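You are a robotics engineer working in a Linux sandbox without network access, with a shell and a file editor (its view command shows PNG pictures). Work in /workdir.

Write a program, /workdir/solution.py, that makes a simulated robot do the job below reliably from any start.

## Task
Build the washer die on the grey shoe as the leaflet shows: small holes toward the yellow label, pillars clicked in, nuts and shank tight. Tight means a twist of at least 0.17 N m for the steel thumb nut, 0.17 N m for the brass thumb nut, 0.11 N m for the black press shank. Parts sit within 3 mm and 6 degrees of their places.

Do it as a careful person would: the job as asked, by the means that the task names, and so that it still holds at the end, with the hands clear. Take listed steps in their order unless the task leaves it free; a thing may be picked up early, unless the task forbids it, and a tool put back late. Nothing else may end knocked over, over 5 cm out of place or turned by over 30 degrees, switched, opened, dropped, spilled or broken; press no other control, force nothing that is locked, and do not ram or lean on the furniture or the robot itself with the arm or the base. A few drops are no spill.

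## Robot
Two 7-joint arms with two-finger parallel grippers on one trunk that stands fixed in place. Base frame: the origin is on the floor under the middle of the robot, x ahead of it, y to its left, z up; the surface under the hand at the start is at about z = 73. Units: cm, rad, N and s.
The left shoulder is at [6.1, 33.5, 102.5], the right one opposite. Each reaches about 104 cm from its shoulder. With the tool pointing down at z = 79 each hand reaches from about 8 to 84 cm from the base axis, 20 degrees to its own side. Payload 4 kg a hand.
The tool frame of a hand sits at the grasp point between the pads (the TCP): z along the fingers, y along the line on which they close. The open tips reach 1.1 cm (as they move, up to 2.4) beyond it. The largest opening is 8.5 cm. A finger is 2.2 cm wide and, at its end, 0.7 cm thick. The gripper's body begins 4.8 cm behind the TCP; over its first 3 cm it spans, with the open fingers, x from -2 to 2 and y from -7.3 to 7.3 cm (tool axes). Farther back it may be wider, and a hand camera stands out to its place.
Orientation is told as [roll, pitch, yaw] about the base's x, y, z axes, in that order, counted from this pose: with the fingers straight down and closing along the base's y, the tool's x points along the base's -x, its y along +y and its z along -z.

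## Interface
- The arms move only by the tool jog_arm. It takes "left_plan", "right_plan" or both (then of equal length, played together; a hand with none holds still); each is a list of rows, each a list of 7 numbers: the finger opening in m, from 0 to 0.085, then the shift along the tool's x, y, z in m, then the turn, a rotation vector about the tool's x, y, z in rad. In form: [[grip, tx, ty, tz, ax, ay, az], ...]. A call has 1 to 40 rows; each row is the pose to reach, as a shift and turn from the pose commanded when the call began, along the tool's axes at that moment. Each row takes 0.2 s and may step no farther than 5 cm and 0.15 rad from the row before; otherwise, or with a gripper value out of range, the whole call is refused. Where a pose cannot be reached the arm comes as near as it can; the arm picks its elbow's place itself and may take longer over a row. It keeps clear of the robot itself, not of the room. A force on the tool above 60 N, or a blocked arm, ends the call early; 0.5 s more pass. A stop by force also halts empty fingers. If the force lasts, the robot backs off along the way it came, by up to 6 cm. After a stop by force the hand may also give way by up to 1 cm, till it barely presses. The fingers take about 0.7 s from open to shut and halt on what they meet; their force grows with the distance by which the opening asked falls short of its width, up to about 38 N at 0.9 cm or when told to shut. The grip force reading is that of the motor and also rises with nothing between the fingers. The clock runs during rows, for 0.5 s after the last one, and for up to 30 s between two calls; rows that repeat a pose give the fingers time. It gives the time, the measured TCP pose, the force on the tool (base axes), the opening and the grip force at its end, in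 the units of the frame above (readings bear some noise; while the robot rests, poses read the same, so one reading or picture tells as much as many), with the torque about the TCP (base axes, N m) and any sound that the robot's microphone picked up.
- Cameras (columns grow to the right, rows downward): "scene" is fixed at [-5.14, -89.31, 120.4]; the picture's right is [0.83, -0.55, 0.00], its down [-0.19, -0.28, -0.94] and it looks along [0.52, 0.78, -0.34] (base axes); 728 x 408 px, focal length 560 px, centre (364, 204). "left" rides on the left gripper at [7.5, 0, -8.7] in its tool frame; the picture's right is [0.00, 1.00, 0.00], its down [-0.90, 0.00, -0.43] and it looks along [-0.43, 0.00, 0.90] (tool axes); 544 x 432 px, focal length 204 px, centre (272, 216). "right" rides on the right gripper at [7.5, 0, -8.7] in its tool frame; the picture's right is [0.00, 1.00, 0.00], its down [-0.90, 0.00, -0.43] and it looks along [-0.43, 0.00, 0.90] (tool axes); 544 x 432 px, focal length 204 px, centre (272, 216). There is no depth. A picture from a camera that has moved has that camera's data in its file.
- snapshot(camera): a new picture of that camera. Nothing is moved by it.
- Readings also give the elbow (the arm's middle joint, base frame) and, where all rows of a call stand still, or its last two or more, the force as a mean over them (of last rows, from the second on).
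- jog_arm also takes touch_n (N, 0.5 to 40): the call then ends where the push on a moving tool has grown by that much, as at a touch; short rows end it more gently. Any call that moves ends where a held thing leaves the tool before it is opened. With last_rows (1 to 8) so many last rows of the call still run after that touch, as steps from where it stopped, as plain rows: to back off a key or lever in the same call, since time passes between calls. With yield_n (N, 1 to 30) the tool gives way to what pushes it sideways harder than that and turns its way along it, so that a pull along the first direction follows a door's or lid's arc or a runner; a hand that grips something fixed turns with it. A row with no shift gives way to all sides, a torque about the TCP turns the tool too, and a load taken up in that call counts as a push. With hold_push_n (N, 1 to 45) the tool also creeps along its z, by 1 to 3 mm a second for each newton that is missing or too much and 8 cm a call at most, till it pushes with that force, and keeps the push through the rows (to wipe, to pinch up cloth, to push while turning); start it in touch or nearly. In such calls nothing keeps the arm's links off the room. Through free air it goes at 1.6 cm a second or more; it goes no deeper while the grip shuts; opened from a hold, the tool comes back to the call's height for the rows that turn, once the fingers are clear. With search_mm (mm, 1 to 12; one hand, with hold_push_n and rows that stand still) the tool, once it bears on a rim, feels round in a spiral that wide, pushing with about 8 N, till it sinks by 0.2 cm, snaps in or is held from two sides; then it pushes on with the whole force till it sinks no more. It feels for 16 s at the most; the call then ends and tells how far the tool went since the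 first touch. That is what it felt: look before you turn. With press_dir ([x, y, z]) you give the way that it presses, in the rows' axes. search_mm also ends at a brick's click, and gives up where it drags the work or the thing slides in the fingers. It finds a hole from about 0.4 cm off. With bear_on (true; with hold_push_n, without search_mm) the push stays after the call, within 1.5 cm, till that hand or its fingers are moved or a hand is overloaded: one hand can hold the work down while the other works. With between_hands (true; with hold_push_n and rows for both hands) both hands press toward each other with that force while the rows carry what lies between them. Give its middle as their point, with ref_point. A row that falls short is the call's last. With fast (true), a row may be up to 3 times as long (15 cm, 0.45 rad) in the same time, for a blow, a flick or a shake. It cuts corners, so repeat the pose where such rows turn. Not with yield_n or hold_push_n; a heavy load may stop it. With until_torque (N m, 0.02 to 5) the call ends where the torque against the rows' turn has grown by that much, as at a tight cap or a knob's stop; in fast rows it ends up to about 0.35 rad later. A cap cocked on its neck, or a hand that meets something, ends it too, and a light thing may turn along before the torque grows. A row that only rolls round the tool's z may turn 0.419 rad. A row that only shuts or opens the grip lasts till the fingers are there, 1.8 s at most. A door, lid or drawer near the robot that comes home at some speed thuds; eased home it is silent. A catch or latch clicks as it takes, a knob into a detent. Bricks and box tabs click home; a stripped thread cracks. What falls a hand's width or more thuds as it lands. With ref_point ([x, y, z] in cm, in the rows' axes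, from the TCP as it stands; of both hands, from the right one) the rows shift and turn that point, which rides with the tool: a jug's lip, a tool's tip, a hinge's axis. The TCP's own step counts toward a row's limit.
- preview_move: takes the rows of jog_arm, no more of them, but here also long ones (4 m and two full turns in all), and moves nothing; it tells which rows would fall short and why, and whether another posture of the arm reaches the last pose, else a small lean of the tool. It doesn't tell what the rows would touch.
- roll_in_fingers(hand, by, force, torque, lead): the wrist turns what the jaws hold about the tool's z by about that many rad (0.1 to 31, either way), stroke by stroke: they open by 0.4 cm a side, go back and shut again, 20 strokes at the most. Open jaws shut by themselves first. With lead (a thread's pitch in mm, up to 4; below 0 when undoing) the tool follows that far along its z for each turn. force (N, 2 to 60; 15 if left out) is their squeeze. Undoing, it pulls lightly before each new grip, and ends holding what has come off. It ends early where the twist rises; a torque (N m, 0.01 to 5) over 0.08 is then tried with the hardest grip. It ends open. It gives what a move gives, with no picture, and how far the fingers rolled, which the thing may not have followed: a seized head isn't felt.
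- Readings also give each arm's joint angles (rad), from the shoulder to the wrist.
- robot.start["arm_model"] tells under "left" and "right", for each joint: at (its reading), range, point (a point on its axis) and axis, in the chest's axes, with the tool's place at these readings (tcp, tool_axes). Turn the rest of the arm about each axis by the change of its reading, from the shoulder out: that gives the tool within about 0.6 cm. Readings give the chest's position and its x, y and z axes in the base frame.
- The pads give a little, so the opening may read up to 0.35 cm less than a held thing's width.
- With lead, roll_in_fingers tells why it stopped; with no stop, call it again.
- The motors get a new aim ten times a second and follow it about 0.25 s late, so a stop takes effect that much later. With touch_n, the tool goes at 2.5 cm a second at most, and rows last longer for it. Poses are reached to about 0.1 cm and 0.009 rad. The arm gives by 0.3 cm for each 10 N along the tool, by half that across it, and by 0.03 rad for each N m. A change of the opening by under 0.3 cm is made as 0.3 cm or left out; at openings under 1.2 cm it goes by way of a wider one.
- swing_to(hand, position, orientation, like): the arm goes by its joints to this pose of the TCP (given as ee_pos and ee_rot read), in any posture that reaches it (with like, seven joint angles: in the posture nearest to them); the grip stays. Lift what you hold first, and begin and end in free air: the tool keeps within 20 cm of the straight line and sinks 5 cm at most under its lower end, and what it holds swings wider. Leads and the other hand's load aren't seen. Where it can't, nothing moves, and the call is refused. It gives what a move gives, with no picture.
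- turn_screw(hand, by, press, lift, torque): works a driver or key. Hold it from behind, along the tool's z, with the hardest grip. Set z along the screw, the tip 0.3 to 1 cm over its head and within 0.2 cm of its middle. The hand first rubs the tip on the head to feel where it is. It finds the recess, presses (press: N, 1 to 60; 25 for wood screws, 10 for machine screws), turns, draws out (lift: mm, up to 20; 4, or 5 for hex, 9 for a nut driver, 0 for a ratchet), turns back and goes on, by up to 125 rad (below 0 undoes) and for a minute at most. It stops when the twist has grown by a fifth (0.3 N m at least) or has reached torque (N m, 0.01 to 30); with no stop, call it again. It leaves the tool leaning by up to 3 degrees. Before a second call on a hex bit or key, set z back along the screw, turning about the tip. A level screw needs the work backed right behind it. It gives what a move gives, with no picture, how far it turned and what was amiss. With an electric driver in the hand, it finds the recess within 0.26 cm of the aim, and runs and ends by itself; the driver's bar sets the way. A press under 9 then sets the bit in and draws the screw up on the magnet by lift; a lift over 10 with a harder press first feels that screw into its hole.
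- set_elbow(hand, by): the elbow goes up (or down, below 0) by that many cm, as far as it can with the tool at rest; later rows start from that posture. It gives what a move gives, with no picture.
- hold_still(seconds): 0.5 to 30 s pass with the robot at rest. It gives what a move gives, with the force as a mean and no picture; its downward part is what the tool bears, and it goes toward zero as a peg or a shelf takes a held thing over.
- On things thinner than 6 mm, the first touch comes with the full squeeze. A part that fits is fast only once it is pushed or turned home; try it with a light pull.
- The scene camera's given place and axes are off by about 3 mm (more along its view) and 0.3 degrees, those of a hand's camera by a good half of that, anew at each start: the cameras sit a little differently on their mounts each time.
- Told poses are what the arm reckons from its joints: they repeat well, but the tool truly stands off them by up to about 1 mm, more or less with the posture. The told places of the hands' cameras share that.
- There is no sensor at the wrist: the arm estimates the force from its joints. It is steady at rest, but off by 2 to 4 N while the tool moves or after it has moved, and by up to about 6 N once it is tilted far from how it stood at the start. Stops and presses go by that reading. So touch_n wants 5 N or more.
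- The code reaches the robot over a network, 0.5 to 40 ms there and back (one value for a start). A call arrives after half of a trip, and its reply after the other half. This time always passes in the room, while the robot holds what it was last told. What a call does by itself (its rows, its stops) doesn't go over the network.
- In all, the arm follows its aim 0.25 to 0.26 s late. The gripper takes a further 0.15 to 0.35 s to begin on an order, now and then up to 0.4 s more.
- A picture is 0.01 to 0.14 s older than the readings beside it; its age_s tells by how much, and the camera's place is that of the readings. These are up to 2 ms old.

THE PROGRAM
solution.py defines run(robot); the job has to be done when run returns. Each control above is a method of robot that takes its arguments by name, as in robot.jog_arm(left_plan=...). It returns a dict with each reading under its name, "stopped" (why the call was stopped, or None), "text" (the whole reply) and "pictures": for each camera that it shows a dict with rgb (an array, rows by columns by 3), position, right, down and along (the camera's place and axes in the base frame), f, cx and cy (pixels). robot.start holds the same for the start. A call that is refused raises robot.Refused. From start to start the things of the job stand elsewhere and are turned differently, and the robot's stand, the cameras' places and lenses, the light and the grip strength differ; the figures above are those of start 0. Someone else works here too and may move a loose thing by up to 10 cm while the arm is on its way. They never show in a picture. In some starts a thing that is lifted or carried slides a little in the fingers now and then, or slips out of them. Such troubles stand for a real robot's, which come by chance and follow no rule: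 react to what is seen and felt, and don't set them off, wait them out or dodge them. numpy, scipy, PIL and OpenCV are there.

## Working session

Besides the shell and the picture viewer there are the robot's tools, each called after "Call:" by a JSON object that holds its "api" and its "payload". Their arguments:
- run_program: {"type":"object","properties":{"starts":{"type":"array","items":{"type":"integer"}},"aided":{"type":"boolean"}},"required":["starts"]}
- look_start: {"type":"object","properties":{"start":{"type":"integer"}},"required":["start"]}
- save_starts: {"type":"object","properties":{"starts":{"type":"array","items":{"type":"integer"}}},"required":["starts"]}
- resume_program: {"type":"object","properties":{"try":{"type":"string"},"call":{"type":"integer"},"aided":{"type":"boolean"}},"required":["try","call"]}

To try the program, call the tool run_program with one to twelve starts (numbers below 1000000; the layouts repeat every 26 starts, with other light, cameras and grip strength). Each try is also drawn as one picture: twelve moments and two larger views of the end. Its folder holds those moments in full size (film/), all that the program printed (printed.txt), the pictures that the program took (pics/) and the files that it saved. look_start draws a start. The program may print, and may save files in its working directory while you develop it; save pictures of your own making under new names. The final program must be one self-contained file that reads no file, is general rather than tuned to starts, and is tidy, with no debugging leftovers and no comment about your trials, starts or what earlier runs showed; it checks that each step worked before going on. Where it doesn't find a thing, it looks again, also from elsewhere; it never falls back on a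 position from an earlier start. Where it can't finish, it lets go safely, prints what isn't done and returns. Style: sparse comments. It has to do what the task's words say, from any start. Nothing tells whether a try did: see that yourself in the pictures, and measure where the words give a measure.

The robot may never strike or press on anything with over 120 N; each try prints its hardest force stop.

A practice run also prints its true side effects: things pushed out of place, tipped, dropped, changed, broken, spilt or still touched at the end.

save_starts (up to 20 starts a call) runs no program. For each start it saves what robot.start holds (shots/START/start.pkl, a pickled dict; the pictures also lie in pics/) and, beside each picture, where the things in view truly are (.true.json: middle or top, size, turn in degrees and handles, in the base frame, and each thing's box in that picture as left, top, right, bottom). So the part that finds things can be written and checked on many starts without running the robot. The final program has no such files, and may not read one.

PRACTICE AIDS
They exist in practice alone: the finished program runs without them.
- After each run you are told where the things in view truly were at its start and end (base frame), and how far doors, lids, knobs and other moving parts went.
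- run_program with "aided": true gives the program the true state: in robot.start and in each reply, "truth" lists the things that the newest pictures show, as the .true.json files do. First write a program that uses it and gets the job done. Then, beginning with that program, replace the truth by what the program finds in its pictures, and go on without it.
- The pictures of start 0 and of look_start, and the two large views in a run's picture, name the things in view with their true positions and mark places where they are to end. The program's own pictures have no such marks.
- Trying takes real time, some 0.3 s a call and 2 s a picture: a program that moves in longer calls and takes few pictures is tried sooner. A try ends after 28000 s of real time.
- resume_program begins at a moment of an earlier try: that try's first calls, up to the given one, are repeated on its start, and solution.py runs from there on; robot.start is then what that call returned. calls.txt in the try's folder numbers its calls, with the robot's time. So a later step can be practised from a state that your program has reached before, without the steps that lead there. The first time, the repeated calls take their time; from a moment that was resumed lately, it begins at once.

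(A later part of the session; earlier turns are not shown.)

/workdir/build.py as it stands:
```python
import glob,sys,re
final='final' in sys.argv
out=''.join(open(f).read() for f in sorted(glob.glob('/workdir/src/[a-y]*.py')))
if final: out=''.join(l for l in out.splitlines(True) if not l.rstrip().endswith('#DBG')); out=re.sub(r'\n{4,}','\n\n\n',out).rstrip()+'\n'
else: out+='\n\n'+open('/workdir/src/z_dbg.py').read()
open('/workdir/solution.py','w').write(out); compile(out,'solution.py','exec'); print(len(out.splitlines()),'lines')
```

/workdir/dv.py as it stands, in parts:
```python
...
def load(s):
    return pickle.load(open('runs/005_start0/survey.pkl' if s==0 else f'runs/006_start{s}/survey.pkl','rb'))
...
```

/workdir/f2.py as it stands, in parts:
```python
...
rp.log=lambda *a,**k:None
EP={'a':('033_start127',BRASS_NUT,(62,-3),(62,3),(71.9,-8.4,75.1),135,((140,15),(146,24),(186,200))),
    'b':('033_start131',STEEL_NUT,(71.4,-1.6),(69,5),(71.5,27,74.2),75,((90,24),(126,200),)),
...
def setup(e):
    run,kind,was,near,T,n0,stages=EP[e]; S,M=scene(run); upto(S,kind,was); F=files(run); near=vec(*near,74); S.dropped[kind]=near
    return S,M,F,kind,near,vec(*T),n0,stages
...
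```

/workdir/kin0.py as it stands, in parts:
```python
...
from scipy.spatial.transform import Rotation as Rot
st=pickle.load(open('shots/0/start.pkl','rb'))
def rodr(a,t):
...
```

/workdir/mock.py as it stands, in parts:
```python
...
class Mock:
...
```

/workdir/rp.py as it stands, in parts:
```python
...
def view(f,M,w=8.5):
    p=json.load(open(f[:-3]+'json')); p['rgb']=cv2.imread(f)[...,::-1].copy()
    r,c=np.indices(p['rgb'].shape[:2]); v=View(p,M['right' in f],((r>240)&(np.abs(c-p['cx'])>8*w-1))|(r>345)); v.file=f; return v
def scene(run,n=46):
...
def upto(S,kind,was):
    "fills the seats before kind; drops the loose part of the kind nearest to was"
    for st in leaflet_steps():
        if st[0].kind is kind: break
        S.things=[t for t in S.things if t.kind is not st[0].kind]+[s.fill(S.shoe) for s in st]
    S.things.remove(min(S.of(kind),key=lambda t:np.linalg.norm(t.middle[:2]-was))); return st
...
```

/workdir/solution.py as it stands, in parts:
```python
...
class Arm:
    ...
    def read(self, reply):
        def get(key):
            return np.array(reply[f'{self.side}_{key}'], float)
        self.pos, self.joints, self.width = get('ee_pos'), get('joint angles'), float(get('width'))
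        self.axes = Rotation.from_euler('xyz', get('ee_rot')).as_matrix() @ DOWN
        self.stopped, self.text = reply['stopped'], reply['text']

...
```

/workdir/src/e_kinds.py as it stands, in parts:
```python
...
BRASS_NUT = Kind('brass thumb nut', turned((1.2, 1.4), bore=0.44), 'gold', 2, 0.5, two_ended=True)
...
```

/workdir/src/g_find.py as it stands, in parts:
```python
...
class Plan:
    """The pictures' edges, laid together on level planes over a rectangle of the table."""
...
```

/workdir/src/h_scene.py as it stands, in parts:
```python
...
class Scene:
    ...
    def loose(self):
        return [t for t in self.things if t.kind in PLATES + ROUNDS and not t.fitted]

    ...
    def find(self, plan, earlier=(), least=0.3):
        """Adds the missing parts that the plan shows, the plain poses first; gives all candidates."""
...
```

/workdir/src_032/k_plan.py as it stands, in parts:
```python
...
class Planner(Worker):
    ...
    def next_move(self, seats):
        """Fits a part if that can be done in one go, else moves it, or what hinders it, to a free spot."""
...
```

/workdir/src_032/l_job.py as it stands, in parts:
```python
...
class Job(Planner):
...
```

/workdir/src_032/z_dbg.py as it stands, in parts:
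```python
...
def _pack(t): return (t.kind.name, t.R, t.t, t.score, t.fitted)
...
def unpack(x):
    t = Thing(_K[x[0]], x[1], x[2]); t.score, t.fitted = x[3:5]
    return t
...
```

```bash
cd /workdir && cat src/l_job.py | head -330
```

```text
# ---------------------------------------------------------------- the job

def spiral(n, snug):
    """The nth shift (x, y, turn) of a search that starts dense, and stays so for a snug fit."""
    r = np.sqrt(n) * (0.022 if snug else 0.035 * (1 + (n / 25) ** 2))
    return r * vec(np.cos(2.4 * n), np.sin(2.4 * n), np.sin(1.3 * n) / 12)


def apart(a, b):
    """The most that a point of a part moves between two poses."""
    return np.linalg.norm(a.points - b.world(a.solid.points), axis=1).max()


def held_pose(part, view, axes, pads):
    """Fits a part that is held between pads: as it was taken, or slid and swung between them."""
    def rated(trial, penalty, shift, spin):
        fit(trial, [view], (), (5, 3, 2, 1.5), shift, spin, axes)
        trial.score = agreement(trial, [view]) - penalty
        return trial

    if part.kind.round:
        trials = [rated(part.moved(axes[:, 0] * x), 0.15 * bool(x), (0.3, 0.1, 0), (0, 0, 0))
                  for x in (0, 0.45, -0.45, 0.9)]
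    else:
        trials = [rated(part.copy(), 0, (0.3, 0.1, 0), (0, 0, 0.004))]
        for angle, slide in itertools.product((0, 0.08, -0.08), (0, 0.5)):
            R = turn(axes[:, 1] * angle)
            trial = Thing(part.kind, R @ part.R, pads + R @ (part.t - pads) - UP * slide)
            if apart(rated(trial, 0.04, (0.3, 0.1, 0.3), (0.002, 0.06, 0.004)), trials[0]) > 0.18:
                trials.append(trial)
    return max(trials, key=lambda t: t.score)


class Job(Planner):
    def __init__(self, robot):
        super().__init__(robot)
        self.steps = leaflet_steps()
        self.lost = []

    def miss(self, thing, why):
        self.scene.refute(thing)
        raise Lost(why, thing.kind, thing.middle)

    def locate(self, move):
        """Measures the part from over it; False if the plan has to be made anew."""
        arm, thing, scene = move.arm, move.thing, self.scene
        others, views = scene.others(thing), [arm.look()]
        seen = fit(thing.copy(), views, others, (8, 5, 3, 2, 1.5))
        seen.score = likeness(seen, views, others)
        log('  seen', seen, 'moved', seen.middle - thing.middle)  #DBG
        note('pick', arm, seen)  #DBG
        if seen.score < min(0.22, 0.45 * thing.score) or np.linalg.norm(seen.middle - thing.middle) > 0.7:
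            self.miss(thing, 'is not where it was')
        if not thing.kind.round and thing.kind is not TOP:
            twin = face_holes(seen, views, others)
            if twin is not seen:
                thing.R, thing.t = twin.R, twin.t
                return False
        move.stance = move.stance.carried(thing, seen)
        p, R = move.grasp.on(move.stance)
        if not all(arm.kin.reaches(p + UP * rise, R, 0.4) for rise in (0, LOOK_RISE)):
            thing.R, thing.t = seen.R, seen.t
            return False
        gone = [t for t in self.forget_moved(views, thing) if np.linalg.norm(t.middle - thing.middle) < 18]
        self.lost += [(t.middle, t.kind) for t in gone]
        return not gone

    def pick(self, move):
        arm, grasp, scene = move.arm, move.grasp, self.scene
        self.use(arm)
        p, R = grasp.on(move.stance)
        self.open_hand(arm, min(OPEN, grasp.width + 4))
        self.go(arm, p + UP * LOOK_RISE, R)
        if not self.locate(move):
            return False
        p, R = grasp.on(move.stance)
        top = move.thing.points[:, 2].max()
        tips = p[2] + (hand_points(round(grasp.width, 1))[0] @ R[2]).min()
        arm.move(p + UP * min(LOOK_RISE, top + 0.7 - tips), R, grip=grasp.width + move.play, rest=2)
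        scene.things.remove(move.thing)
        if not arm.lower(p[2], 0.4):
            arm.lift(5)
            self.miss(move.thing, 'could not be reached')
        arm.fingers(0)
        if abs(arm.width - grasp.width) > (0.4 if move.seat else 0.55):
            arm.fingers(max(arm.width, grasp.width) + move.play)
            arm.lift(5)
            self.miss(move.thing, 'was not between the fingers')
        arm.load = copy.copy(grasp)
        arm.load.t = grasp.t + grasp.R @ ((arm.pos - p) @ R * (1, 0, 1))
        log('  gripped', arm.width, 'off', (arm.pos - p) @ R)  #DBG
        note('grip', arm, arm.look())  #DBG
        arm.lift(2.5, 0.7)
        return True

    def regard(self, arm, view, least=0.0):
        """Corrects where the load is thought to sit in the fingers; gives by how much."""
        part = arm.load.part(arm.pos, arm.axes)
        seen = held_pose(part, view, arm.axes, arm.pos + arm.axes[:, 2] * (tip_length(arm.width) - 0.5))
        moved = apart(seen, part)
        log('  held: moved', moved, (seen.middle - part.middle) @ arm.axes, 'spin', np.degrees(Rotation.from_matrix(seen.R @ part.R.T).as_rotvec() @ arm.axes), 'score', seen.score)  #DBG
        note('hold', arm, seen)  #DBG
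        if moved < least or seen.score < 0.22:
            return 0.0
        if part.kind.round and moved < 0.12:  # so little is as likely an error of the fit
            seen.t = (seen.t + part.t) / 2
        arm.load.R, arm.load.t = seen.R.T @ arm.axes, seen.local(arm.pos)
        return moved

    def let_go(self, arm, thing, width):
        arm.ease()
        arm.load = None
        self.scene.things.append(thing)
        arm.fingers(max(arm.width, width))
        tips = arm.pos[2] + (hand_points(round(arm.width, 1))[0] @ arm.axes[2]).min()
        arm.lift(max(0, thing.points[:, 2].max() - tips) + 2, 1)

    def set_down(self, arm, target, release):
        p, R = arm.load.on(target)
        self.go(arm, p + UP * (arm.load.hover + 0.4), R)
        if not target.kind.round and self.regard(arm, arm.look(), 0.3):
            p, R = arm.load.on(target)
            arm.move(p + UP * 3, R)
        if arm.lower(p[2] + 0.5, 0.4):
            arm.lower(p[2] - 0.35, 0.1, 5)
        log('  set', target.kind.name, arm.pos - p)  #DBG
        if arm.pos[2] > p[2] + arm.load.slack + 0.5:
            self.shunned.append(vec(*target.middle[:2], TABLE))
            arm.lift(2)
            raise Trouble('the spot is not free')
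        thing = target.moved(vec(*(arm.pos - p)[:2], TABLE - target.points[:, 2].min()))
        thing.score = 1
        self.let_go(arm, thing, arm.load.width + release)

    def put_aside(self, arm):
        """Stands or lays what the arm holds on a free spot, or failing that on whatever is below it."""
        for upright in (True, True, False, False):
            part = arm.load.part(arm.pos, arm.axes)
            attitudes = [R if upright else R @ part.R for R in flat(15, 2 * PI)]
            spots, relief = self.free_spots(part, [arm]), Relief(self.scene.things)
            _, target, release = self.best_spot(arm, arm.load, part, attitudes, spots, relief)
            try:
                if target is not None:
                    return self.set_down(arm, target, release)
            except Trouble:
                if not arm.load:
                    raise
        arm.lower(TABLE)
        part = arm.load.part(arm.pos, arm.axes)
        self.let_go(arm, part, arm.width + 1)
        self.miss(part, 'found no free place')

    def take_aim(self, arm, seat, target):
        """Measures the load and the work in one picture; gives the load's place as seen from there."""
        p, R = arm.load.on(target)
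        p = p + UP * (seat.entry + arm.load.hover)
        if not seat.kind.round:
            side = self.scene.shoe.R[:, 1]
            p += 6 * side * np.sign(side @ (arm.kin.shoulder - p))
            p += UP * self.shortfall(self.outline(arm), p, R, 1.5)
        self.go(arm, p, R)
        forced_drop(arm, seat)  #DBG
        view = arm.look()
        moved = self.regard(arm, view)
        if seat.kind.round and moved > (0.2 if seat.torque else 0.33):
            raise Trouble(f'the {seat.kind.name} is off the middle of the fingers')
        base = next(t for t in self.scene.things if t.kind is seat.base)
        others = self.scene.others(base) + [arm.load.part(arm.pos, arm.axes)]
        seen = fit(base.copy(), [view], others, (3, 2, 1.5, 1.5), (0.15, 0.15, 0), (0, 0, 0.003))
        log('  base: moved', seen.t - base.t, 'yaw', np.degrees(seen.yaw - base.yaw), 'agr', agreement(seen, [view], others))  #DBG
        return target.carried(base, seen) if agreement(seen, [view], others) > 0.3 else target

    def feel_in(self, arm, seat, target):
        """Lowers the load, hopping about where it is caught; gives how high it is left, None if it won't go in."""
        def pose(shift, height):
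            p, R = arm.load.on(target.spun(shift[2] * (not kind.round)))
            return p + vec(*shift[:2], height), R

        def left():
            part = arm.load.part(arm.pos, arm.axes)
            return part.t[2] - target.t[2] + (not kind.round) * 0.7 * part.solid.radius * abs(part.R[2, 0])

        kind, goal, slack = seat.kind, max(seat.catch, seat.stop(arm.load)), arm.load.slack
        centre, hops = np.zeros(3), 0
        arm.move(*pose(centre, max(left(), seat.entry + arm.load.hover)), rest=1)
        arm.lower(pose(centre, seat.entry + 0.25)[0][2], 0.3)
        centre[2] = wrap(target.yaw - arm.load.part(arm.pos, arm.axes).yaw)
        shift, level, height = centre, left(), left()
        mouth = seat.entry if level < seat.entry + 0.38 else level  # higher when the load has slid down
        for _ in range(90 if mouth == seat.entry or not seat.torque else 0):
            depth = mouth - level
            if hops > 1 and depth > 0.4 and not kind.round:
                return level
            if hops:
                lifted, shift = pose(shift, level + 0.18), centre + spiral(hops, kind in RINGS)
                arm.follow([lifted] * 2 + [pose(shift, level + h) for h in (0.18, 0.18, -0.06, -0.3, -0.3)])
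            elif kind.round and depth > 0.4:
                arm.lower(pose(shift, goal - 0.2)[0][2])
            else:
                arm.move(*pose(shift, max(goal - 0.2, level - (0.7 if depth > 1.2 else 0.32))), step=0.16, rest=1)
            if not kind.round:
                self.regard(arm, arm.look(), 0.15)
            last, height = height, left()
            log('  feel', hops, 'left', height, 'xy', (arm.pos - pose(np.zeros(3), 0)[0])[:2], 'yaw', np.degrees(wrap(arm.load.part(arm.pos, arm.axes).yaw - target.yaw)))  #DBG
            if kind in RINGS and hops > 1 and last - 0.14 < height < level - 0.13:  # it only tips in the fingers
                break
            if height < goal + seat.leeway(hops):
                return height
            if height < level - 0.13:
                level, centre, hops = height, shift, 0
                continue
            level, hops = level if hops else height, hops + 1
            if hops > (20 if seat.rim else 6) and not seat.torque and level < min(goal + slack + 0.3, mouth - 0.5):
                arm.move(*pose(centre, level - 1.0), step=0.2, rest=2)
                return level
            if hops > (28 if mouth == seat.entry else 13):
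                break
        arm.move(*pose(centre, level + 0.2), step=0.2)
        arm.lift(max(seat.entry + arm.load.hover - level, seat.entry + 0.8), 0.4)
        return None

    def insert(self, move):
        arm, seat = move.arm, move.seat
        for each in self.arms:
            each.clicks = 0
        seat.fell_in = False
        left = self.feel_in(arm, seat, self.take_aim(arm, seat, move.target))
        if left is None:
            for below in self.steps[max(0, [seat in step for step in self.steps].index(True) - 1)]:
                below.done = below.done and below.kind is PILLAR
            raise Trouble(f'the {seat.kind.name} did not go in')
        if seat.torque:
            home = arm.pos - UP * left
            arm.move(vec(*arm.aim[:2], arm.pos[2] - 4 * arm.GIVE), step=0.2, rest=1)  # a light push starts the thread
            seat.tight = self.tighten(arm, seat, home, seat.catch)
        self.let_go(arm, seat.fill(self.scene.shoe, left * (not seat.torque)), move.grasp.width + move.release)
        if seat.torque and not seat.tight:
            self.unseat(seat, 'did not come tight')

    def tighten(self, arm, seat, home, left):
        """Screws a part down, the hand following it to home; True if the twist rose when little was left."""
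        arm.load, per_rad, sunk = None, seat.pitch / (20 * PI), 0.0
        for _ in range(9):
            margin = 0.075 if sunk < left + 0.1 else 0.025  # a weak grip slips before the higher twist
            sunk += per_rad * arm.roll(30, lead=seat.pitch, torque=seat.torque + margin)
            if 'rose to the torque' in arm.text:
                if sunk > left - 0.35 * seat.catch:
                    return True
                sunk -= per_rad * arm.roll(-sunk / per_rad - 1, lead=-seat.pitch, force=40)
            elif arm.width < 1 or sunk > left + 0.9:
                break
            else:
                arm.move(home + UP * max(left - sunk, 0), step=0.2, rest=1)
        return False

    def tighten_again(self, seat):
        """Takes a new grip on a part that is on its thread already."""
        move = self.plan_fitting(seat.thing, seat)
        if move is None:
            raise Stuck(f'the fingers cannot turn the {seat.kind.name}')
        arm, (home, R) = move.arm, move.grasp.on(move.target)
        self.use(arm)
        self.open_hand(arm, move.grasp.width + move.release)
        self.go(arm, home + UP * (seat.catch + move.grasp.hover + 1), R)
        if arm.lower(home[2] + seat.proud):
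            seat.tight = self.tighten(arm, seat, home, seat.proud)
        self.scene.things.remove(seat.thing)
        self.let_go(arm, seat.fill(self.scene.shoe), move.grasp.width + move.release)
        if not seat.tight:
            self.unseat(seat, 'did not come tight')

    def touch_down(self, touch, deeper):
        """Sets the finger tips on a part, feeling for it so much deeper than it should be."""
        self.use(touch.arm)
        self.open_hand(touch.arm, touch.width)
        self.go(touch.arm, touch.p + UP * 2, touch.R)
        touch.arm.lower(touch.p[2] - deeper, 0.2)

    def slide(self, touch):
        arm, thing = touch.arm, touch.thing
        self.touch_down(touch, 1.0)
        there = -0.22 < arm.pos[2] - touch.p[2] < 0.5
        if there:
            start = arm.pos
            arm.press(9)
            arm.press(9, touch.shift)
            thing.t += (arm.pos - start) * (1, 1, 0)
        arm.lift(4)
        if not there:
            self.miss(thing, 'is not where it was')

    def push(self, seat, force, more=0.0, x=0.0):
        """Presses on a part, at x astride a plate's guide, and by more N; gives its height before and after."""
        thing, width = seat.thing, 3.2 * bool(x)
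        attitudes = map(tool_axes, thing.yaw + vec(0, PI) if x else SPINS)
        touch = self.plan_touch(thing, -UP * seat.proud, attitudes, x, width)
        if touch is None:
            raise Stuck(f'the fingers cannot press on the {thing.kind.name}')
        arm, home = touch.arm, touch.p[2] - seat.proud
        self.touch_down(touch, seat.proud + 0.5)
        before = arm.pos[2] - home
        arm.press(force)
        if more:
            arm.move(arm.aim - UP * arm.GIVE * more, step=0.15, rest=3)
        arm.lift(1.0, 1.0)
        arm.lower(home - 0.5, 0.2)
        after = arm.pos[2] - home
        log('  pushed', before, after)  #DBG
        arm.lift(3)
        return before, after

    def walk_home(self, seat):
        """Presses down a plate that binds on its guides, always at its higher end."""
        x = PILLAR_X if seat.kind in (HOLDER, TOP) else STUD_X
        heights = {x: np.inf, -x: np.inf}
        for n in range(12):
            end = max(heights, key=heights.get)
            heights[end] = self.push(seat, min(45, 18 + 9 * n), x=end)[1]
            if max(heights.values()) < 0.2:
                self.scene.things = self.scene.others(seat.thing) + [seat.fill(self.scene.shoe)]
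                return
        self.unseat(seat, 'sticks on its guides')

    def sits(self, thing, views):
        """Whether the pictures show the part in its place."""
        others = self.scene.others(thing)
        seen = fit(thing.copy(), views, others, (4, 3, 2, 1.5), (0.08, 0.08, 0.3), (0.05, 0.05, 0.01))
        score = max(agreement(seen, [v], others) for v in views) if views else 0
        log('  sits', thing.kind.name, seen.middle - thing.middle, 'tilt', np.degrees(seen.tilt), 'agr', score)  #DBG
        return score > 0.3 and np.linalg.norm(seen.middle - thing.middle) < 0.28 and seen.tilt < 0.1
```

```bash
cd /workdir && cat src/l_job.py | tail -n +331
```

```text
    def secure(self, seat):
        """Presses a part home if it needs that, and checks it."""
        if seat.torque and not seat.tight:
            self.tighten_again(seat)
        elif seat.proud:
            self.walk_home(seat)
        thing = seat.thing
        if thing.kind is PILLAR:
            for more in (0, 8, 8):
                before, after = self.push(seat, seat.push, more)
                if any(arm.clicks for arm in self.arms) or (after < 0.1 and before - after > 0.08):
                    break
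            else:
                self.unseat(seat, 'did not click in')
        elif seat.push and (proud := self.push(seat, seat.push)[1]) > 0.22:
            if thing.kind in RINGS or proud > 0.8:
                self.unseat(seat, 'stands proud')
            seat.vacate(proud)
            raise Trouble(f'the {thing.kind.name} stands proud')
        self.open_hand(self.active)
        view = self.active.look()
        note('seated', self.active, thing)  #DBG
        if not self.sits(thing, [view]) and not self.sits(thing, self.look_round(thing.middle, 3)):
            self.unseat(seat, 'is not in its place')
        seat.done = True

    def unseat(self, seat, why):
        thing, seat.thing, seat.tight = seat.thing, None, False
        self.scene.things.remove(thing)
        raise Lost(why, thing.kind, thing.middle)

    def advance(self, seats):
        """Does the next thing that these seats need."""
        scene, kind = self.scene, seats[0].kind
        parts = [t for t in scene.loose() if t.kind is kind]
        empty = [seat for seat in seats if not seat.thing]
        fallen = [(s, t) for s in empty for t in parts if not s.fell_in and s.takes(t, scene.shoe)]
        if self.active.load:
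            self.put_aside(self.active)
        elif self.lost:
            near, lost = self.lost.pop()
            self.search(near, lost, empty if lost is kind else [])
        elif fallen:
            seat, thing = fallen[0]
            seat.fell_in = not seat.torque
            above = thing.points[:, 2].max() - seat.pose(scene.shoe).points[:, 2].max()
            scene.things = scene.others(thing) + [seat.fill(scene.shoe, above)]
        elif any(seat.thing for seat in seats):
            self.secure(next(seat for seat in seats if seat.thing))
        elif not parts:
            self.search(scene.dropped.get(kind, scene.shoe.t), kind, empty)
            if not any(t.kind is kind for t in scene.loose()):
                raise Stuck(f'the {kind.name} was not found')
        elif (move := self.next_move(seats)) is None:
            if len(scene.doubts(parts[0])) > 1:
                raise Stuck(f'there is no way to take the {kind.name}')
            self.miss(parts[0], 'seems out of reach')
        elif isinstance(move, Touch):
            log('MOVE slide', move.thing, move.arm.side, move.shift, move.cost)  #DBG
            self.slide(move)
        else:
            log('MOVE', move.thing, move.arm.side, 'seat' if move.seat else move.target, 'cost', move.cost, 'slant', move.grasp.slant, 'across', move.grasp.across, 'low', move.grasp.low, 'play', move.play)  #DBG
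            if self.pick(move):
                if move.seat:
                    self.insert(move)
                else:
                    self.set_down(move.arm, move.target, move.release)

    def build(self):
        self.survey()
        log('SCENE', *self.scene.things, sep='\n  ')  #DBG
        turns = collections.Counter()
        while todo := [seat for step in self.steps for seat in step if not seat.done]:
            checkpoint(self)  #DBG
            kind = todo[0].kind
            turns[kind] += 1
            if turns[kind] > 10 + 18 * kind.count:
                raise Stuck(f'the {kind.name} went wrong too often')
            try:
                self.advance([seat for seat in todo if seat.kind is kind])
            except Lost as lost:
                log('LOST', lost)  #DBG
                self.lost.append((lost.near, lost.kind))
            except Trouble:
                log('TROUBLE', __import__('sys').exc_info()[1])  #DBG
                continue

    def clear_away(self):
        for arm in sorted(self.arms, key=lambda a: a is not self.active):
            with contextlib.suppress(Trouble):
                if arm.load:
                    self.put_aside(arm)
            with contextlib.suppress(Trouble):
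                self.park(arm)


def run(robot):
    job = Job(robot)
    try:
        job.build()
    except (Trouble, Stuck) as trouble:
        print('Stopped:', trouble)
    finally:
        job.clear_away()
    undone = [seat.kind.name for step in job.steps for seat in step if not seat.done]
    print('Not done: ' + ', '.join(undone) if undone else 'The die is built.')
```

```bash
cd /workdir && cat src/k_plan.py
```

```text
# ---------------------------------------------------------------- planning

@dataclasses.dataclass(eq=False)
class Seat:
    """A part's place in the shoe's frame, and how the part gets there."""

    kind: Kind
    x: float
    y: float
    z: float
    entry: float  # how far over its place the part first meets the work
    base: Kind = SHOE  # what it is lined up with
    rim: float = 0.0  # a surface that the fingers must stay above
    catch: float = 0.0  # how far over its place a thread or a snap holds it up
    push: float = 0.0
    torque: float = 0.0
    pitch: float = 1.25
    thing: Thing = None
    proud: float = 0.0
    tight: bool = False
    done: bool = False
    fell_in: bool = False

    def pose(self, shoe, above=0.0):
        return Thing(self.kind, shoe.R, shoe.world(vec(self.x, self.y, self.z + above)))

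    def cocked(self, shoe):
        """Poses of a part that is caught askew on its way in."""
        if not self.kind.round:
            return [self.pose(shoe, above).tilted(shoe.R[:, 1] * angle)
                    for above in np.arange(0.6, self.entry + 0.5, 0.6) for angle in (-0.06, 0, 0.06)]
        axes = [R[0] for R in flat(30, 2 * PI)]
        if self.kind in RINGS:
            return [self.pose(shoe, 0.6).tilted(angle * axis) for axis in axes for angle in (0.55, PI / 2)]
        foot = self.pose(shoe, self.entry - 0.3).t
        return [Thing(self.kind, turn(angle * axis), foot) for axis in axes for angle in (0.12, 0.24, 0.36)]

    def fill(self, shoe, above=0.0):
        """Takes the part as being here; a plate or a threaded part may stand that far above."""
        self.proud = above if above > 0.25 and (self.torque or not self.kind.round) else 0.0
        self.thing = self.pose(shoe, self.proud)
        self.thing.fitted = True
        return self.thing

    def vacate(self, above):
        """Takes the part as loose again, caught that far over its place."""
        thing, self.thing, self.fell_in = self.thing, None, True
        thing.t[2] += above
        thing.score, thing.fitted, thing.guided = 0.2, False, True

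    def takes(self, thing, shoe):
        """Whether a part lies in this seat, or so that a push will put it there."""
        place = self.pose(shoe)
        off, R = place.local(thing.middle) - thing.solid.middle, place.R.T @ thing.R
        upright = (abs(R[2, 2]) if self.kind.two_ended else R[2, 2]) > 0.99
        in_line = self.kind.round or (abs(R[0, 0]) if self.kind is TOP else R[0, 0]) > 0.99
        low = -0.3 < off[2] < (0.8 if self.push else self.catch + 0.3 if self.kind.round else self.entry - 0.4)
        return thing.kind is self.kind and upright and in_line and low and np.hypot(*off[:2]) < 0.25

    def stop(self, grasp):
        """How far over its place the part has to be let go."""
        return max(0.0, self.rim + 0.12 - self.z - grasp.low)

    def leeway(self, tries):
        """How far short of its goal the part counts as in; a punch can still catch on the stripper plate there."""
        if self.kind in PUNCHES:
            return 0.08
        return min(0.16, 0.09 + 0.015 * tries) if self.torque or self.rim else 0.2


def leaflet_steps():
    def both(kind, x, *args, **options):
        return [Seat(kind, side * x, 0, *args, **options) for side in (1, -1)]

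    return [[Seat(DIE, 0, 0, 2.2, 3.1)],
            [Seat(LARGE_RING, 0, LARGE_Y, 2.2, 1.2, DIE, rim=3.4, push=12)],
            [Seat(SMALL_RING, 0, SMALL_Y, 2.2, 1.2, DIE, rim=3.4, push=12)],
            [Seat(STRIPPER, 0, 0, 3.4, 1.9)],
            both(STEEL_NUT, STUD_X, 4.4, 1.0, catch=0.75, torque=0.17),
            both(PILLAR, PILLAR_X, 0.6, 1.6, catch=0.13, push=45),
            both(SPRING, PILLAR_X, 2.2, 8.4),
            both(BUSH, PILLAR_X, 6.2, 4.4),
            [Seat(HOLDER, 0, 0, 6.8, 3.35)],
            [Seat(LARGE_PUNCH, 0, LARGE_Y, 3.9, 4.1, HOLDER, rim=8.0, push=8)],
            [Seat(SMALL_PUNCH, 0, SMALL_Y, 3.9, 4.1, HOLDER, rim=8.0, push=8)],
            [Seat(SPACER, 0, 0, 8.0, 3.0, HOLDER)],
            [Seat(TOP, 0, 0, 8.8, 2.2, HOLDER)],
            both(BRASS_NUT, STUD_X, 10.0, 1.0, TOP, catch=0.75, torque=0.17),
            [Seat(SHANK, 0, 0, 9.08, 0.92, TOP, catch=0.47, torque=0.11, pitch=1.5)]]


@dataclasses.dataclass
class Move:
    cost: float
    arm: Arm
    grasp: Grasp
    thing: Thing
    stance: Thing
    play: float
    target: Thing
    release: float
    seat: Seat = None


@dataclasses.dataclass
class Touch:
    """How the finger tips bear on a part, and how far they draw it along."""

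    cost: float
    arm: Arm
    thing: Thing
    p: np.ndarray
    R: np.ndarray
    shift: np.ndarray
    width: float


LOOK_RISE = 6.5
PICK_PLAY = (1.8, 1.1, 0.6)
RELEASE_PLAY = (0.9, 0.5)


class Planner(Worker):
    """Chooses which arm takes which part, how, and where to."""

    def __init__(self, robot):
        super().__init__(robot)
        self.shunned = []

    def plan_fitting(self, thing, seat):
        """The best way to take a part straight to its seat; None if there is none."""
        relief, best = Relief(self.scene.others(thing)), None
        sources, targets = stances(thing), stances(seat.pose(self.scene.shoe))
        for grasp in grasps(thing.kind):
            stop = seat.stop(grasp)
            if best and grasp.cost > best.cost - 0.3:
                break
            if abs(grasp.slant) > thing.kind.slant or stop > min(1.4, seat.entry - 0.35):
                continue
            if seat.torque and (grasp.across or grasp.low < 0.3):
                continue
            above = [t.moved(UP * stop) for t in targets]
            for arm in self.arms:
                rise = seat.entry + grasp.hover - stop
                there, target, release = best_stance(arm, grasp, above, relief, rise, RELEASE_PLAY)
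                if target is not None:
                    target = target.moved(-UP * stop)
                    here, stance, play = best_stance(arm, grasp, sources, relief, LOOK_RISE, PICK_PLAY)
                    cost = grasp.cost + here + there + 0.2 * (arm is not self.active)
                    if stance is not None and (best is None or cost < best.cost):
                        best = Move(cost, arm, grasp, thing, stance, play, target, release, seat)
        return best

    def free_spots(self, thing, takers):
        """Roomy places on the table that these arms reach from straight above, the handiest first."""
        grid = np.stack(np.meshgrid(np.arange(34, 64, 2.0), np.arange(-40, 41, 2.0), [TABLE]), -1).reshape(-1, 3)
        space = np.min([np.minimum.reduce([t.distance(grid + UP * h, False) for h in (0.5, 2.5)])
                        for t in self.scene.others(thing)], axis=0)
        space -= 0 if thing.kind.round else thing.solid.radius - 3
        reach = np.min([np.linalg.norm((grid - arm.kin.shoulder)[:, :2], axis=1) for arm in takers], axis=0)
        cost = 3 * np.maximum(0, 9 - space) + 0.1 * np.linalg.norm(grid - thing.middle, axis=1)
        cost += 0.1 * np.linalg.norm(grid - self.scene.shoe.t, axis=1) + np.maximum(0, reach - 60)
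        good = (space > 3.5) & (reach < 66)
        spots = []
        for spot in grid[good][np.argsort(cost[good])]:
            if all(np.linalg.norm(spot - s) > 7 for s in spots + self.shunned):
                spots.append(spot)
        return spots[:5]

    def plan_setting(self, thing, takers):
        """The best way to stand a part on a free spot, or else to lay it there."""
        relief, kind = Relief(self.scene.others(thing)), thing.kind
        spots = self.free_spots(thing, takers)
        ways = [(thing, flat(15, 2 * PI))]
        if kind.round and thing.tilt > 1:
            ways.append((thing, [R @ rot_y(PI / 2) @ rot_z(a) for R in flat(30, 2 * PI) if R[0, 0] < -0.4
                                 for a in (0, PI)]))
        elif not thing.level:
            ways += [(thing.righted(share), ways[0][1]) for share in (0.35, 0.7, 1)]
        ways += [(thing.moved(UP * shallower), ways[0][1]) for shallower in (0.2, 0.45)]
        for source, attitudes in ways:
            best, sources = None, stances(source)
            for grasp, arm in itertools.product(grasps(kind), self.arms):
                if best and grasp.cost > best.cost - 1.0:
                    break
                here, stance, play = best_stance(arm, grasp, sources, relief, LOOK_RISE, PICK_PLAY)
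                if stance is not None:
                    there, target, release = self.best_spot(arm, grasp, thing, attitudes, spots, relief)
                    cost = grasp.cost + here + there
                    if target is not None and (best is None or cost < best.cost):
                        best = Move(cost, arm, grasp, thing, stance, play, target, release)
            if best:
                return best
        return None

    def best_spot(self, arm, grasp, thing, attitudes, spots, relief):
        """Where and how a part is best let go; a squat one may be, a little above the table."""
        kind = thing.kind
        above = np.clip(0.15 - grasp.low, 0, 0.55) if kind.squat and attitudes[0][2, 2] > 0.999 else 0
        for n, spot in enumerate(spots):
            poses = [Thing(kind, R, spot + UP * (above - (kind.solid.points @ R[2]).min())) for R in attitudes]
            poses = poses if kind.round else [t for t in poses if not clash(t, self.scene.others(thing))]
            cost, target, release = best_stance(arm, grasp, poses, relief, 4, RELEASE_PLAY)
            if target is not None:
                return cost + 0.3 * n + 3 * above, target, release
        return np.inf, None, 0

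    def plan_touch(self, thing, shift, attitudes, x=0.0, width=0.0):
        """The best way to bear on a part's top, x from its middle, while it moves by shift; None if there is none."""
        nearest = min(self.arms, key=lambda a: np.linalg.norm(a.kin.shoulder - thing.t))
        way = [(by, Relief(self.scene.others(thing) + [thing.moved(by)])) for by in np.outer((0, 0.5, 1), shift)]
        top, options = thing.world(vec(x, 0, thing.kind.height)), []
        if thing.tilt > 1:
            top = vec(*thing.middle[:2], 2 * thing.middle[2] - thing.points[:, 2].min())
        for R in attitudes:
            p = top - R @ vec(-1.1 * np.sign(R[2, 0].round(2)), 0, tip_length(width))
            if all(room(p + by + UP * 0.3, R, (width,), relief) for by, relief in way):
                for arm in self.arms:
                    cost = sum(arm.kin.posture(q, R, arm.joints)[1] for q in (p + UP * 2, p + shift))
                    cost += 3 * (arm is not nearest) + 5 * abs(R[2, 0])
                    options.append(Touch(cost, arm, thing, p, R, shift, width))
        return min((o for o in options if o.cost < np.inf), key=lambda o: o.cost, default=None)

    def plan_sliding(self, thing):
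        """The shortest free slide of a plate or a lying part to where the fingers can take it."""
        relief, outline = Relief(self.scene.others(thing)), thing.points
        lengthwise, anyhow = ([tool_axes(yaw, lean) for lean in (0, 0.35, 0.7) for yaw in yaws]
                              for yaws in (thing.yaw + vec(PI / 2, -PI / 2), SPINS[::2]))
        ways = [(anyhow, 2.3 * (thing.kind in (DIE, STRIPPER, SPACER)), 0)]  # the tips keep clear of the large holes
        ways = ways if thing.kind.round else [(lengthwise, 0, 3.4)] + ways
        holds = [grasp for grasp in grasps(thing.kind) if (abs(grasp.slant) > 1.5) == thing.kind.round][:8]
        for distance in (2.5, 4.5, 7, 11):
            options = []
            for shift in (distance * R[0] for R in flat(30, 2 * PI)):
                swept = np.vstack([outline + share * shift for share in np.linspace(0.1, 1, 8)])
                if (relief.at(swept) < swept[:, 2] + 0.2).all() and swept[:, 0].min() > 32:
                    options += [(best_stance(arm, grasp, stances(thing.moved(shift)), relief, LOOK_RISE,
                                             PICK_PLAY[:2])[0] + grasp.cost, shift)
                                for arm in self.arms for grasp in holds]
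            for way, (cost, shift) in itertools.product(ways, sorted(options, key=lambda o: o[0])[:8]):
                if cost < np.inf and (touch := self.plan_touch(thing, shift, *way)):
                    return touch
        return None

    def in_the_way(self, thing, seat):
        """A loose part that lies on this one or on its seat."""
        seated = seat.pose(self.scene.shoe)
        for other in self.scene.loose():
            p = other.points
            for below in (thing, seated) if other is not thing else ():
                flat_p = np.c_[p[:, :2], np.full(len(p), below.middle[2])]
                over = below.distance(flat_p, False) < (0.3 if below is seated else -0.1)
                if over.any() and (p[over, 2].min() > below.middle[2] if below is thing
                                   else p[:, 2].max() > seated.t[2]):
                    return other
        return None

    def next_move(self, seats):
        """Fits a part if that can be done in one go, else moves it, or what hinders it, to a free spot."""
        things = [t for t in self.scene.loose() if t.kind is seats[0].kind]
        blocker = self.in_the_way(things[0], seats[0])
        if blocker is None or len(things) > 1:
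            direct = [self.plan_fitting(t, s) for t in things for s in seats
                      if t.level and self.in_the_way(t, s) is None]
            if any(direct):
                return min(filter(None, direct), key=lambda m: m.cost)
        if blocker:
            return self.plan_setting(blocker, self.arms) or self.plan_freeing(blocker, seats[0])
        over = seats[0].pose(self.scene.shoe).t + UP * (seats[0].entry + seats[0].kind.hold + 5)
        takers = [arm for arm in self.arms if arm.kin.reaches(over, DOWN)] or self.arms
        moves = [self.plan_setting(t, takers) for t in things]
        if any(moves):
            return min(filter(None, moves), key=lambda m: m.cost)
        return self.plan_freeing(things[0], seats[0])

    def plan_freeing(self, thing, seat):
        """Makes room for the fingers by sliding the part, or by taking a neighbour away."""
        if (thing.tilt > 1) == thing.kind.round and (touch := self.plan_sliding(thing)):
            return touch
        near = sorted(self.scene.loose(), key=lambda t: t.distance(thing.middle, False))
        near = [t for t in near if t is not thing and t.score < 1 and t.distance(thing.middle, False) < 12]
        return next(filter(None, (self.plan_setting(t, self.arms) for t in near[:3]
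                                  if not self.in_the_way(t, seat))), None)
```

```bash
cd /workdir && cat > f5.py <<'EOF'
import rp, pickle
from mock import *
S,M=rp.scene('033_start127'); rp.upto(S,rp.BRASS_NUT,(62,-3))
L=[rp._pack(t) for t in S.things]
R=Mock(pickle.load(open('shots/0/start.pkl','rb'))); job=Job(R)
job.scene.things=[unpack(t) for t in L]; job.scene.shoe,job.scene.board=job.scene.things[:2]
job.active=job.arms[1]
print(job.scene.shoe,job.scene.board,[t for t in job.scene.loose()])
import f2
S2,M,F,kind,near,T,n0,stages=f2.setup('a')
V=[rp.view(f,M) for f in F[n0:140]]
found=S2.find(rp.Plan(V,near[:2]-15,near[:2]+15))
nut=max((t for t in found if t.kind is kind),key=lambda t:t.score); print(nut)
nut=unpack(rp._pack(nut))
job.scene.things=[t for t in job.scene.things if t.kind is not BRASS_NUT]+[nut]
seats=[s for st in job.steps for s in st if s.kind is BRASS_NUT]
t0=time.time(); m=job.next_move(seats); print(time.time()-t0, type(m).__name__, m and m.cost, m and m.arm.side)
if isinstance(m,Move): print(m.grasp.slant,m.grasp.across,m.grasp.low,m.grasp.width,m.target,m.play,type(m.grasp).__name__)
elif m: print(m.shift,m.p)
EOF
timeout 500 python3 f5.py 2>&1 | tail -8
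```

```text
<shoe [62.22 13.97 75.6 ] tilt 0 yaw -89.9 s 0.66> <board [ 66.2  -15.53  74.35] tilt 0 yaw -90.0 s 0.77> [<brass thumb nut [ 81.95 -16.66  73.7 ] tilt 0 yaw -0.0 s 0.85>, <press shank [60.76 -9.28 75.1 ] tilt 90 yaw 89.2 s 0.78>]
<brass thumb nut [71.97 -8.41 75.1 ] tilt 90 yaw -107.3 s 0.68>
3.3650519847869873 Move 10.214595332352456 right
0.85 -0.35 -0.22135658745342446 2.4 <brass thumb nut [48.    6.   74.07] tilt 0 yaw -45.0 s 0.00> 0.6 Grasp
```

```bash
cd /workdir && timeout 560 python3 mock.py 1 2>&1 | tail -4 | cut -c1-200; python3 build.py final; awk 'length>120' solution.py | wc -l; grep -nE "\b(log|note|trace|checkpoint|forced_drop|pickle|open)\(" solution.py | head; python3 -c "import ast;ast.parse(open('solution.py').read())"; wc -l solution.py; python3 -m pyflakes solution.py 2>&1 | head -5
```

```text
13s MOVE <brass thumb nut [ 41.67 -30.62  73.7 ] tilt 0 yaw -0.0 s 0.00> right seat cost 0.71 slant 0 across 0 low 0.5 play 1.8
14s MOVE <press shank [ 47.3  -33.18  74.2 ] tilt 90 yaw -164.4 s 0.00> right <press shank [ 40.   -20.    75.53] tilt 0 yaw -30.0 s 0.00> cost 4.44 slant -0.85 across 0.7 low 3.0 play 1.8
14s MOVE <press shank [ 40.   -20.    75.53] tilt 0 yaw -30.0 s 1.00> right seat cost 0.15 slant 0 across 0 low 3.0 play 1.8
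calls 527
2280 lines
0
728:    seen = [np.log((sample(v.image, v.project(points[v.shows(points)])) + 4) / v.grey) for v in views]
2280 solution.py
python3.13: No module named pyflakes
```

```bash
cd /workdir && rm -rf src_034 && cp -r src src_034 && cp solution.py solution_034.py && df -h /workdir | tail -1 && du -sh runs
```

```text
/dev/vda        252G  5.6G   76G   7% /
4.1G	runs
```

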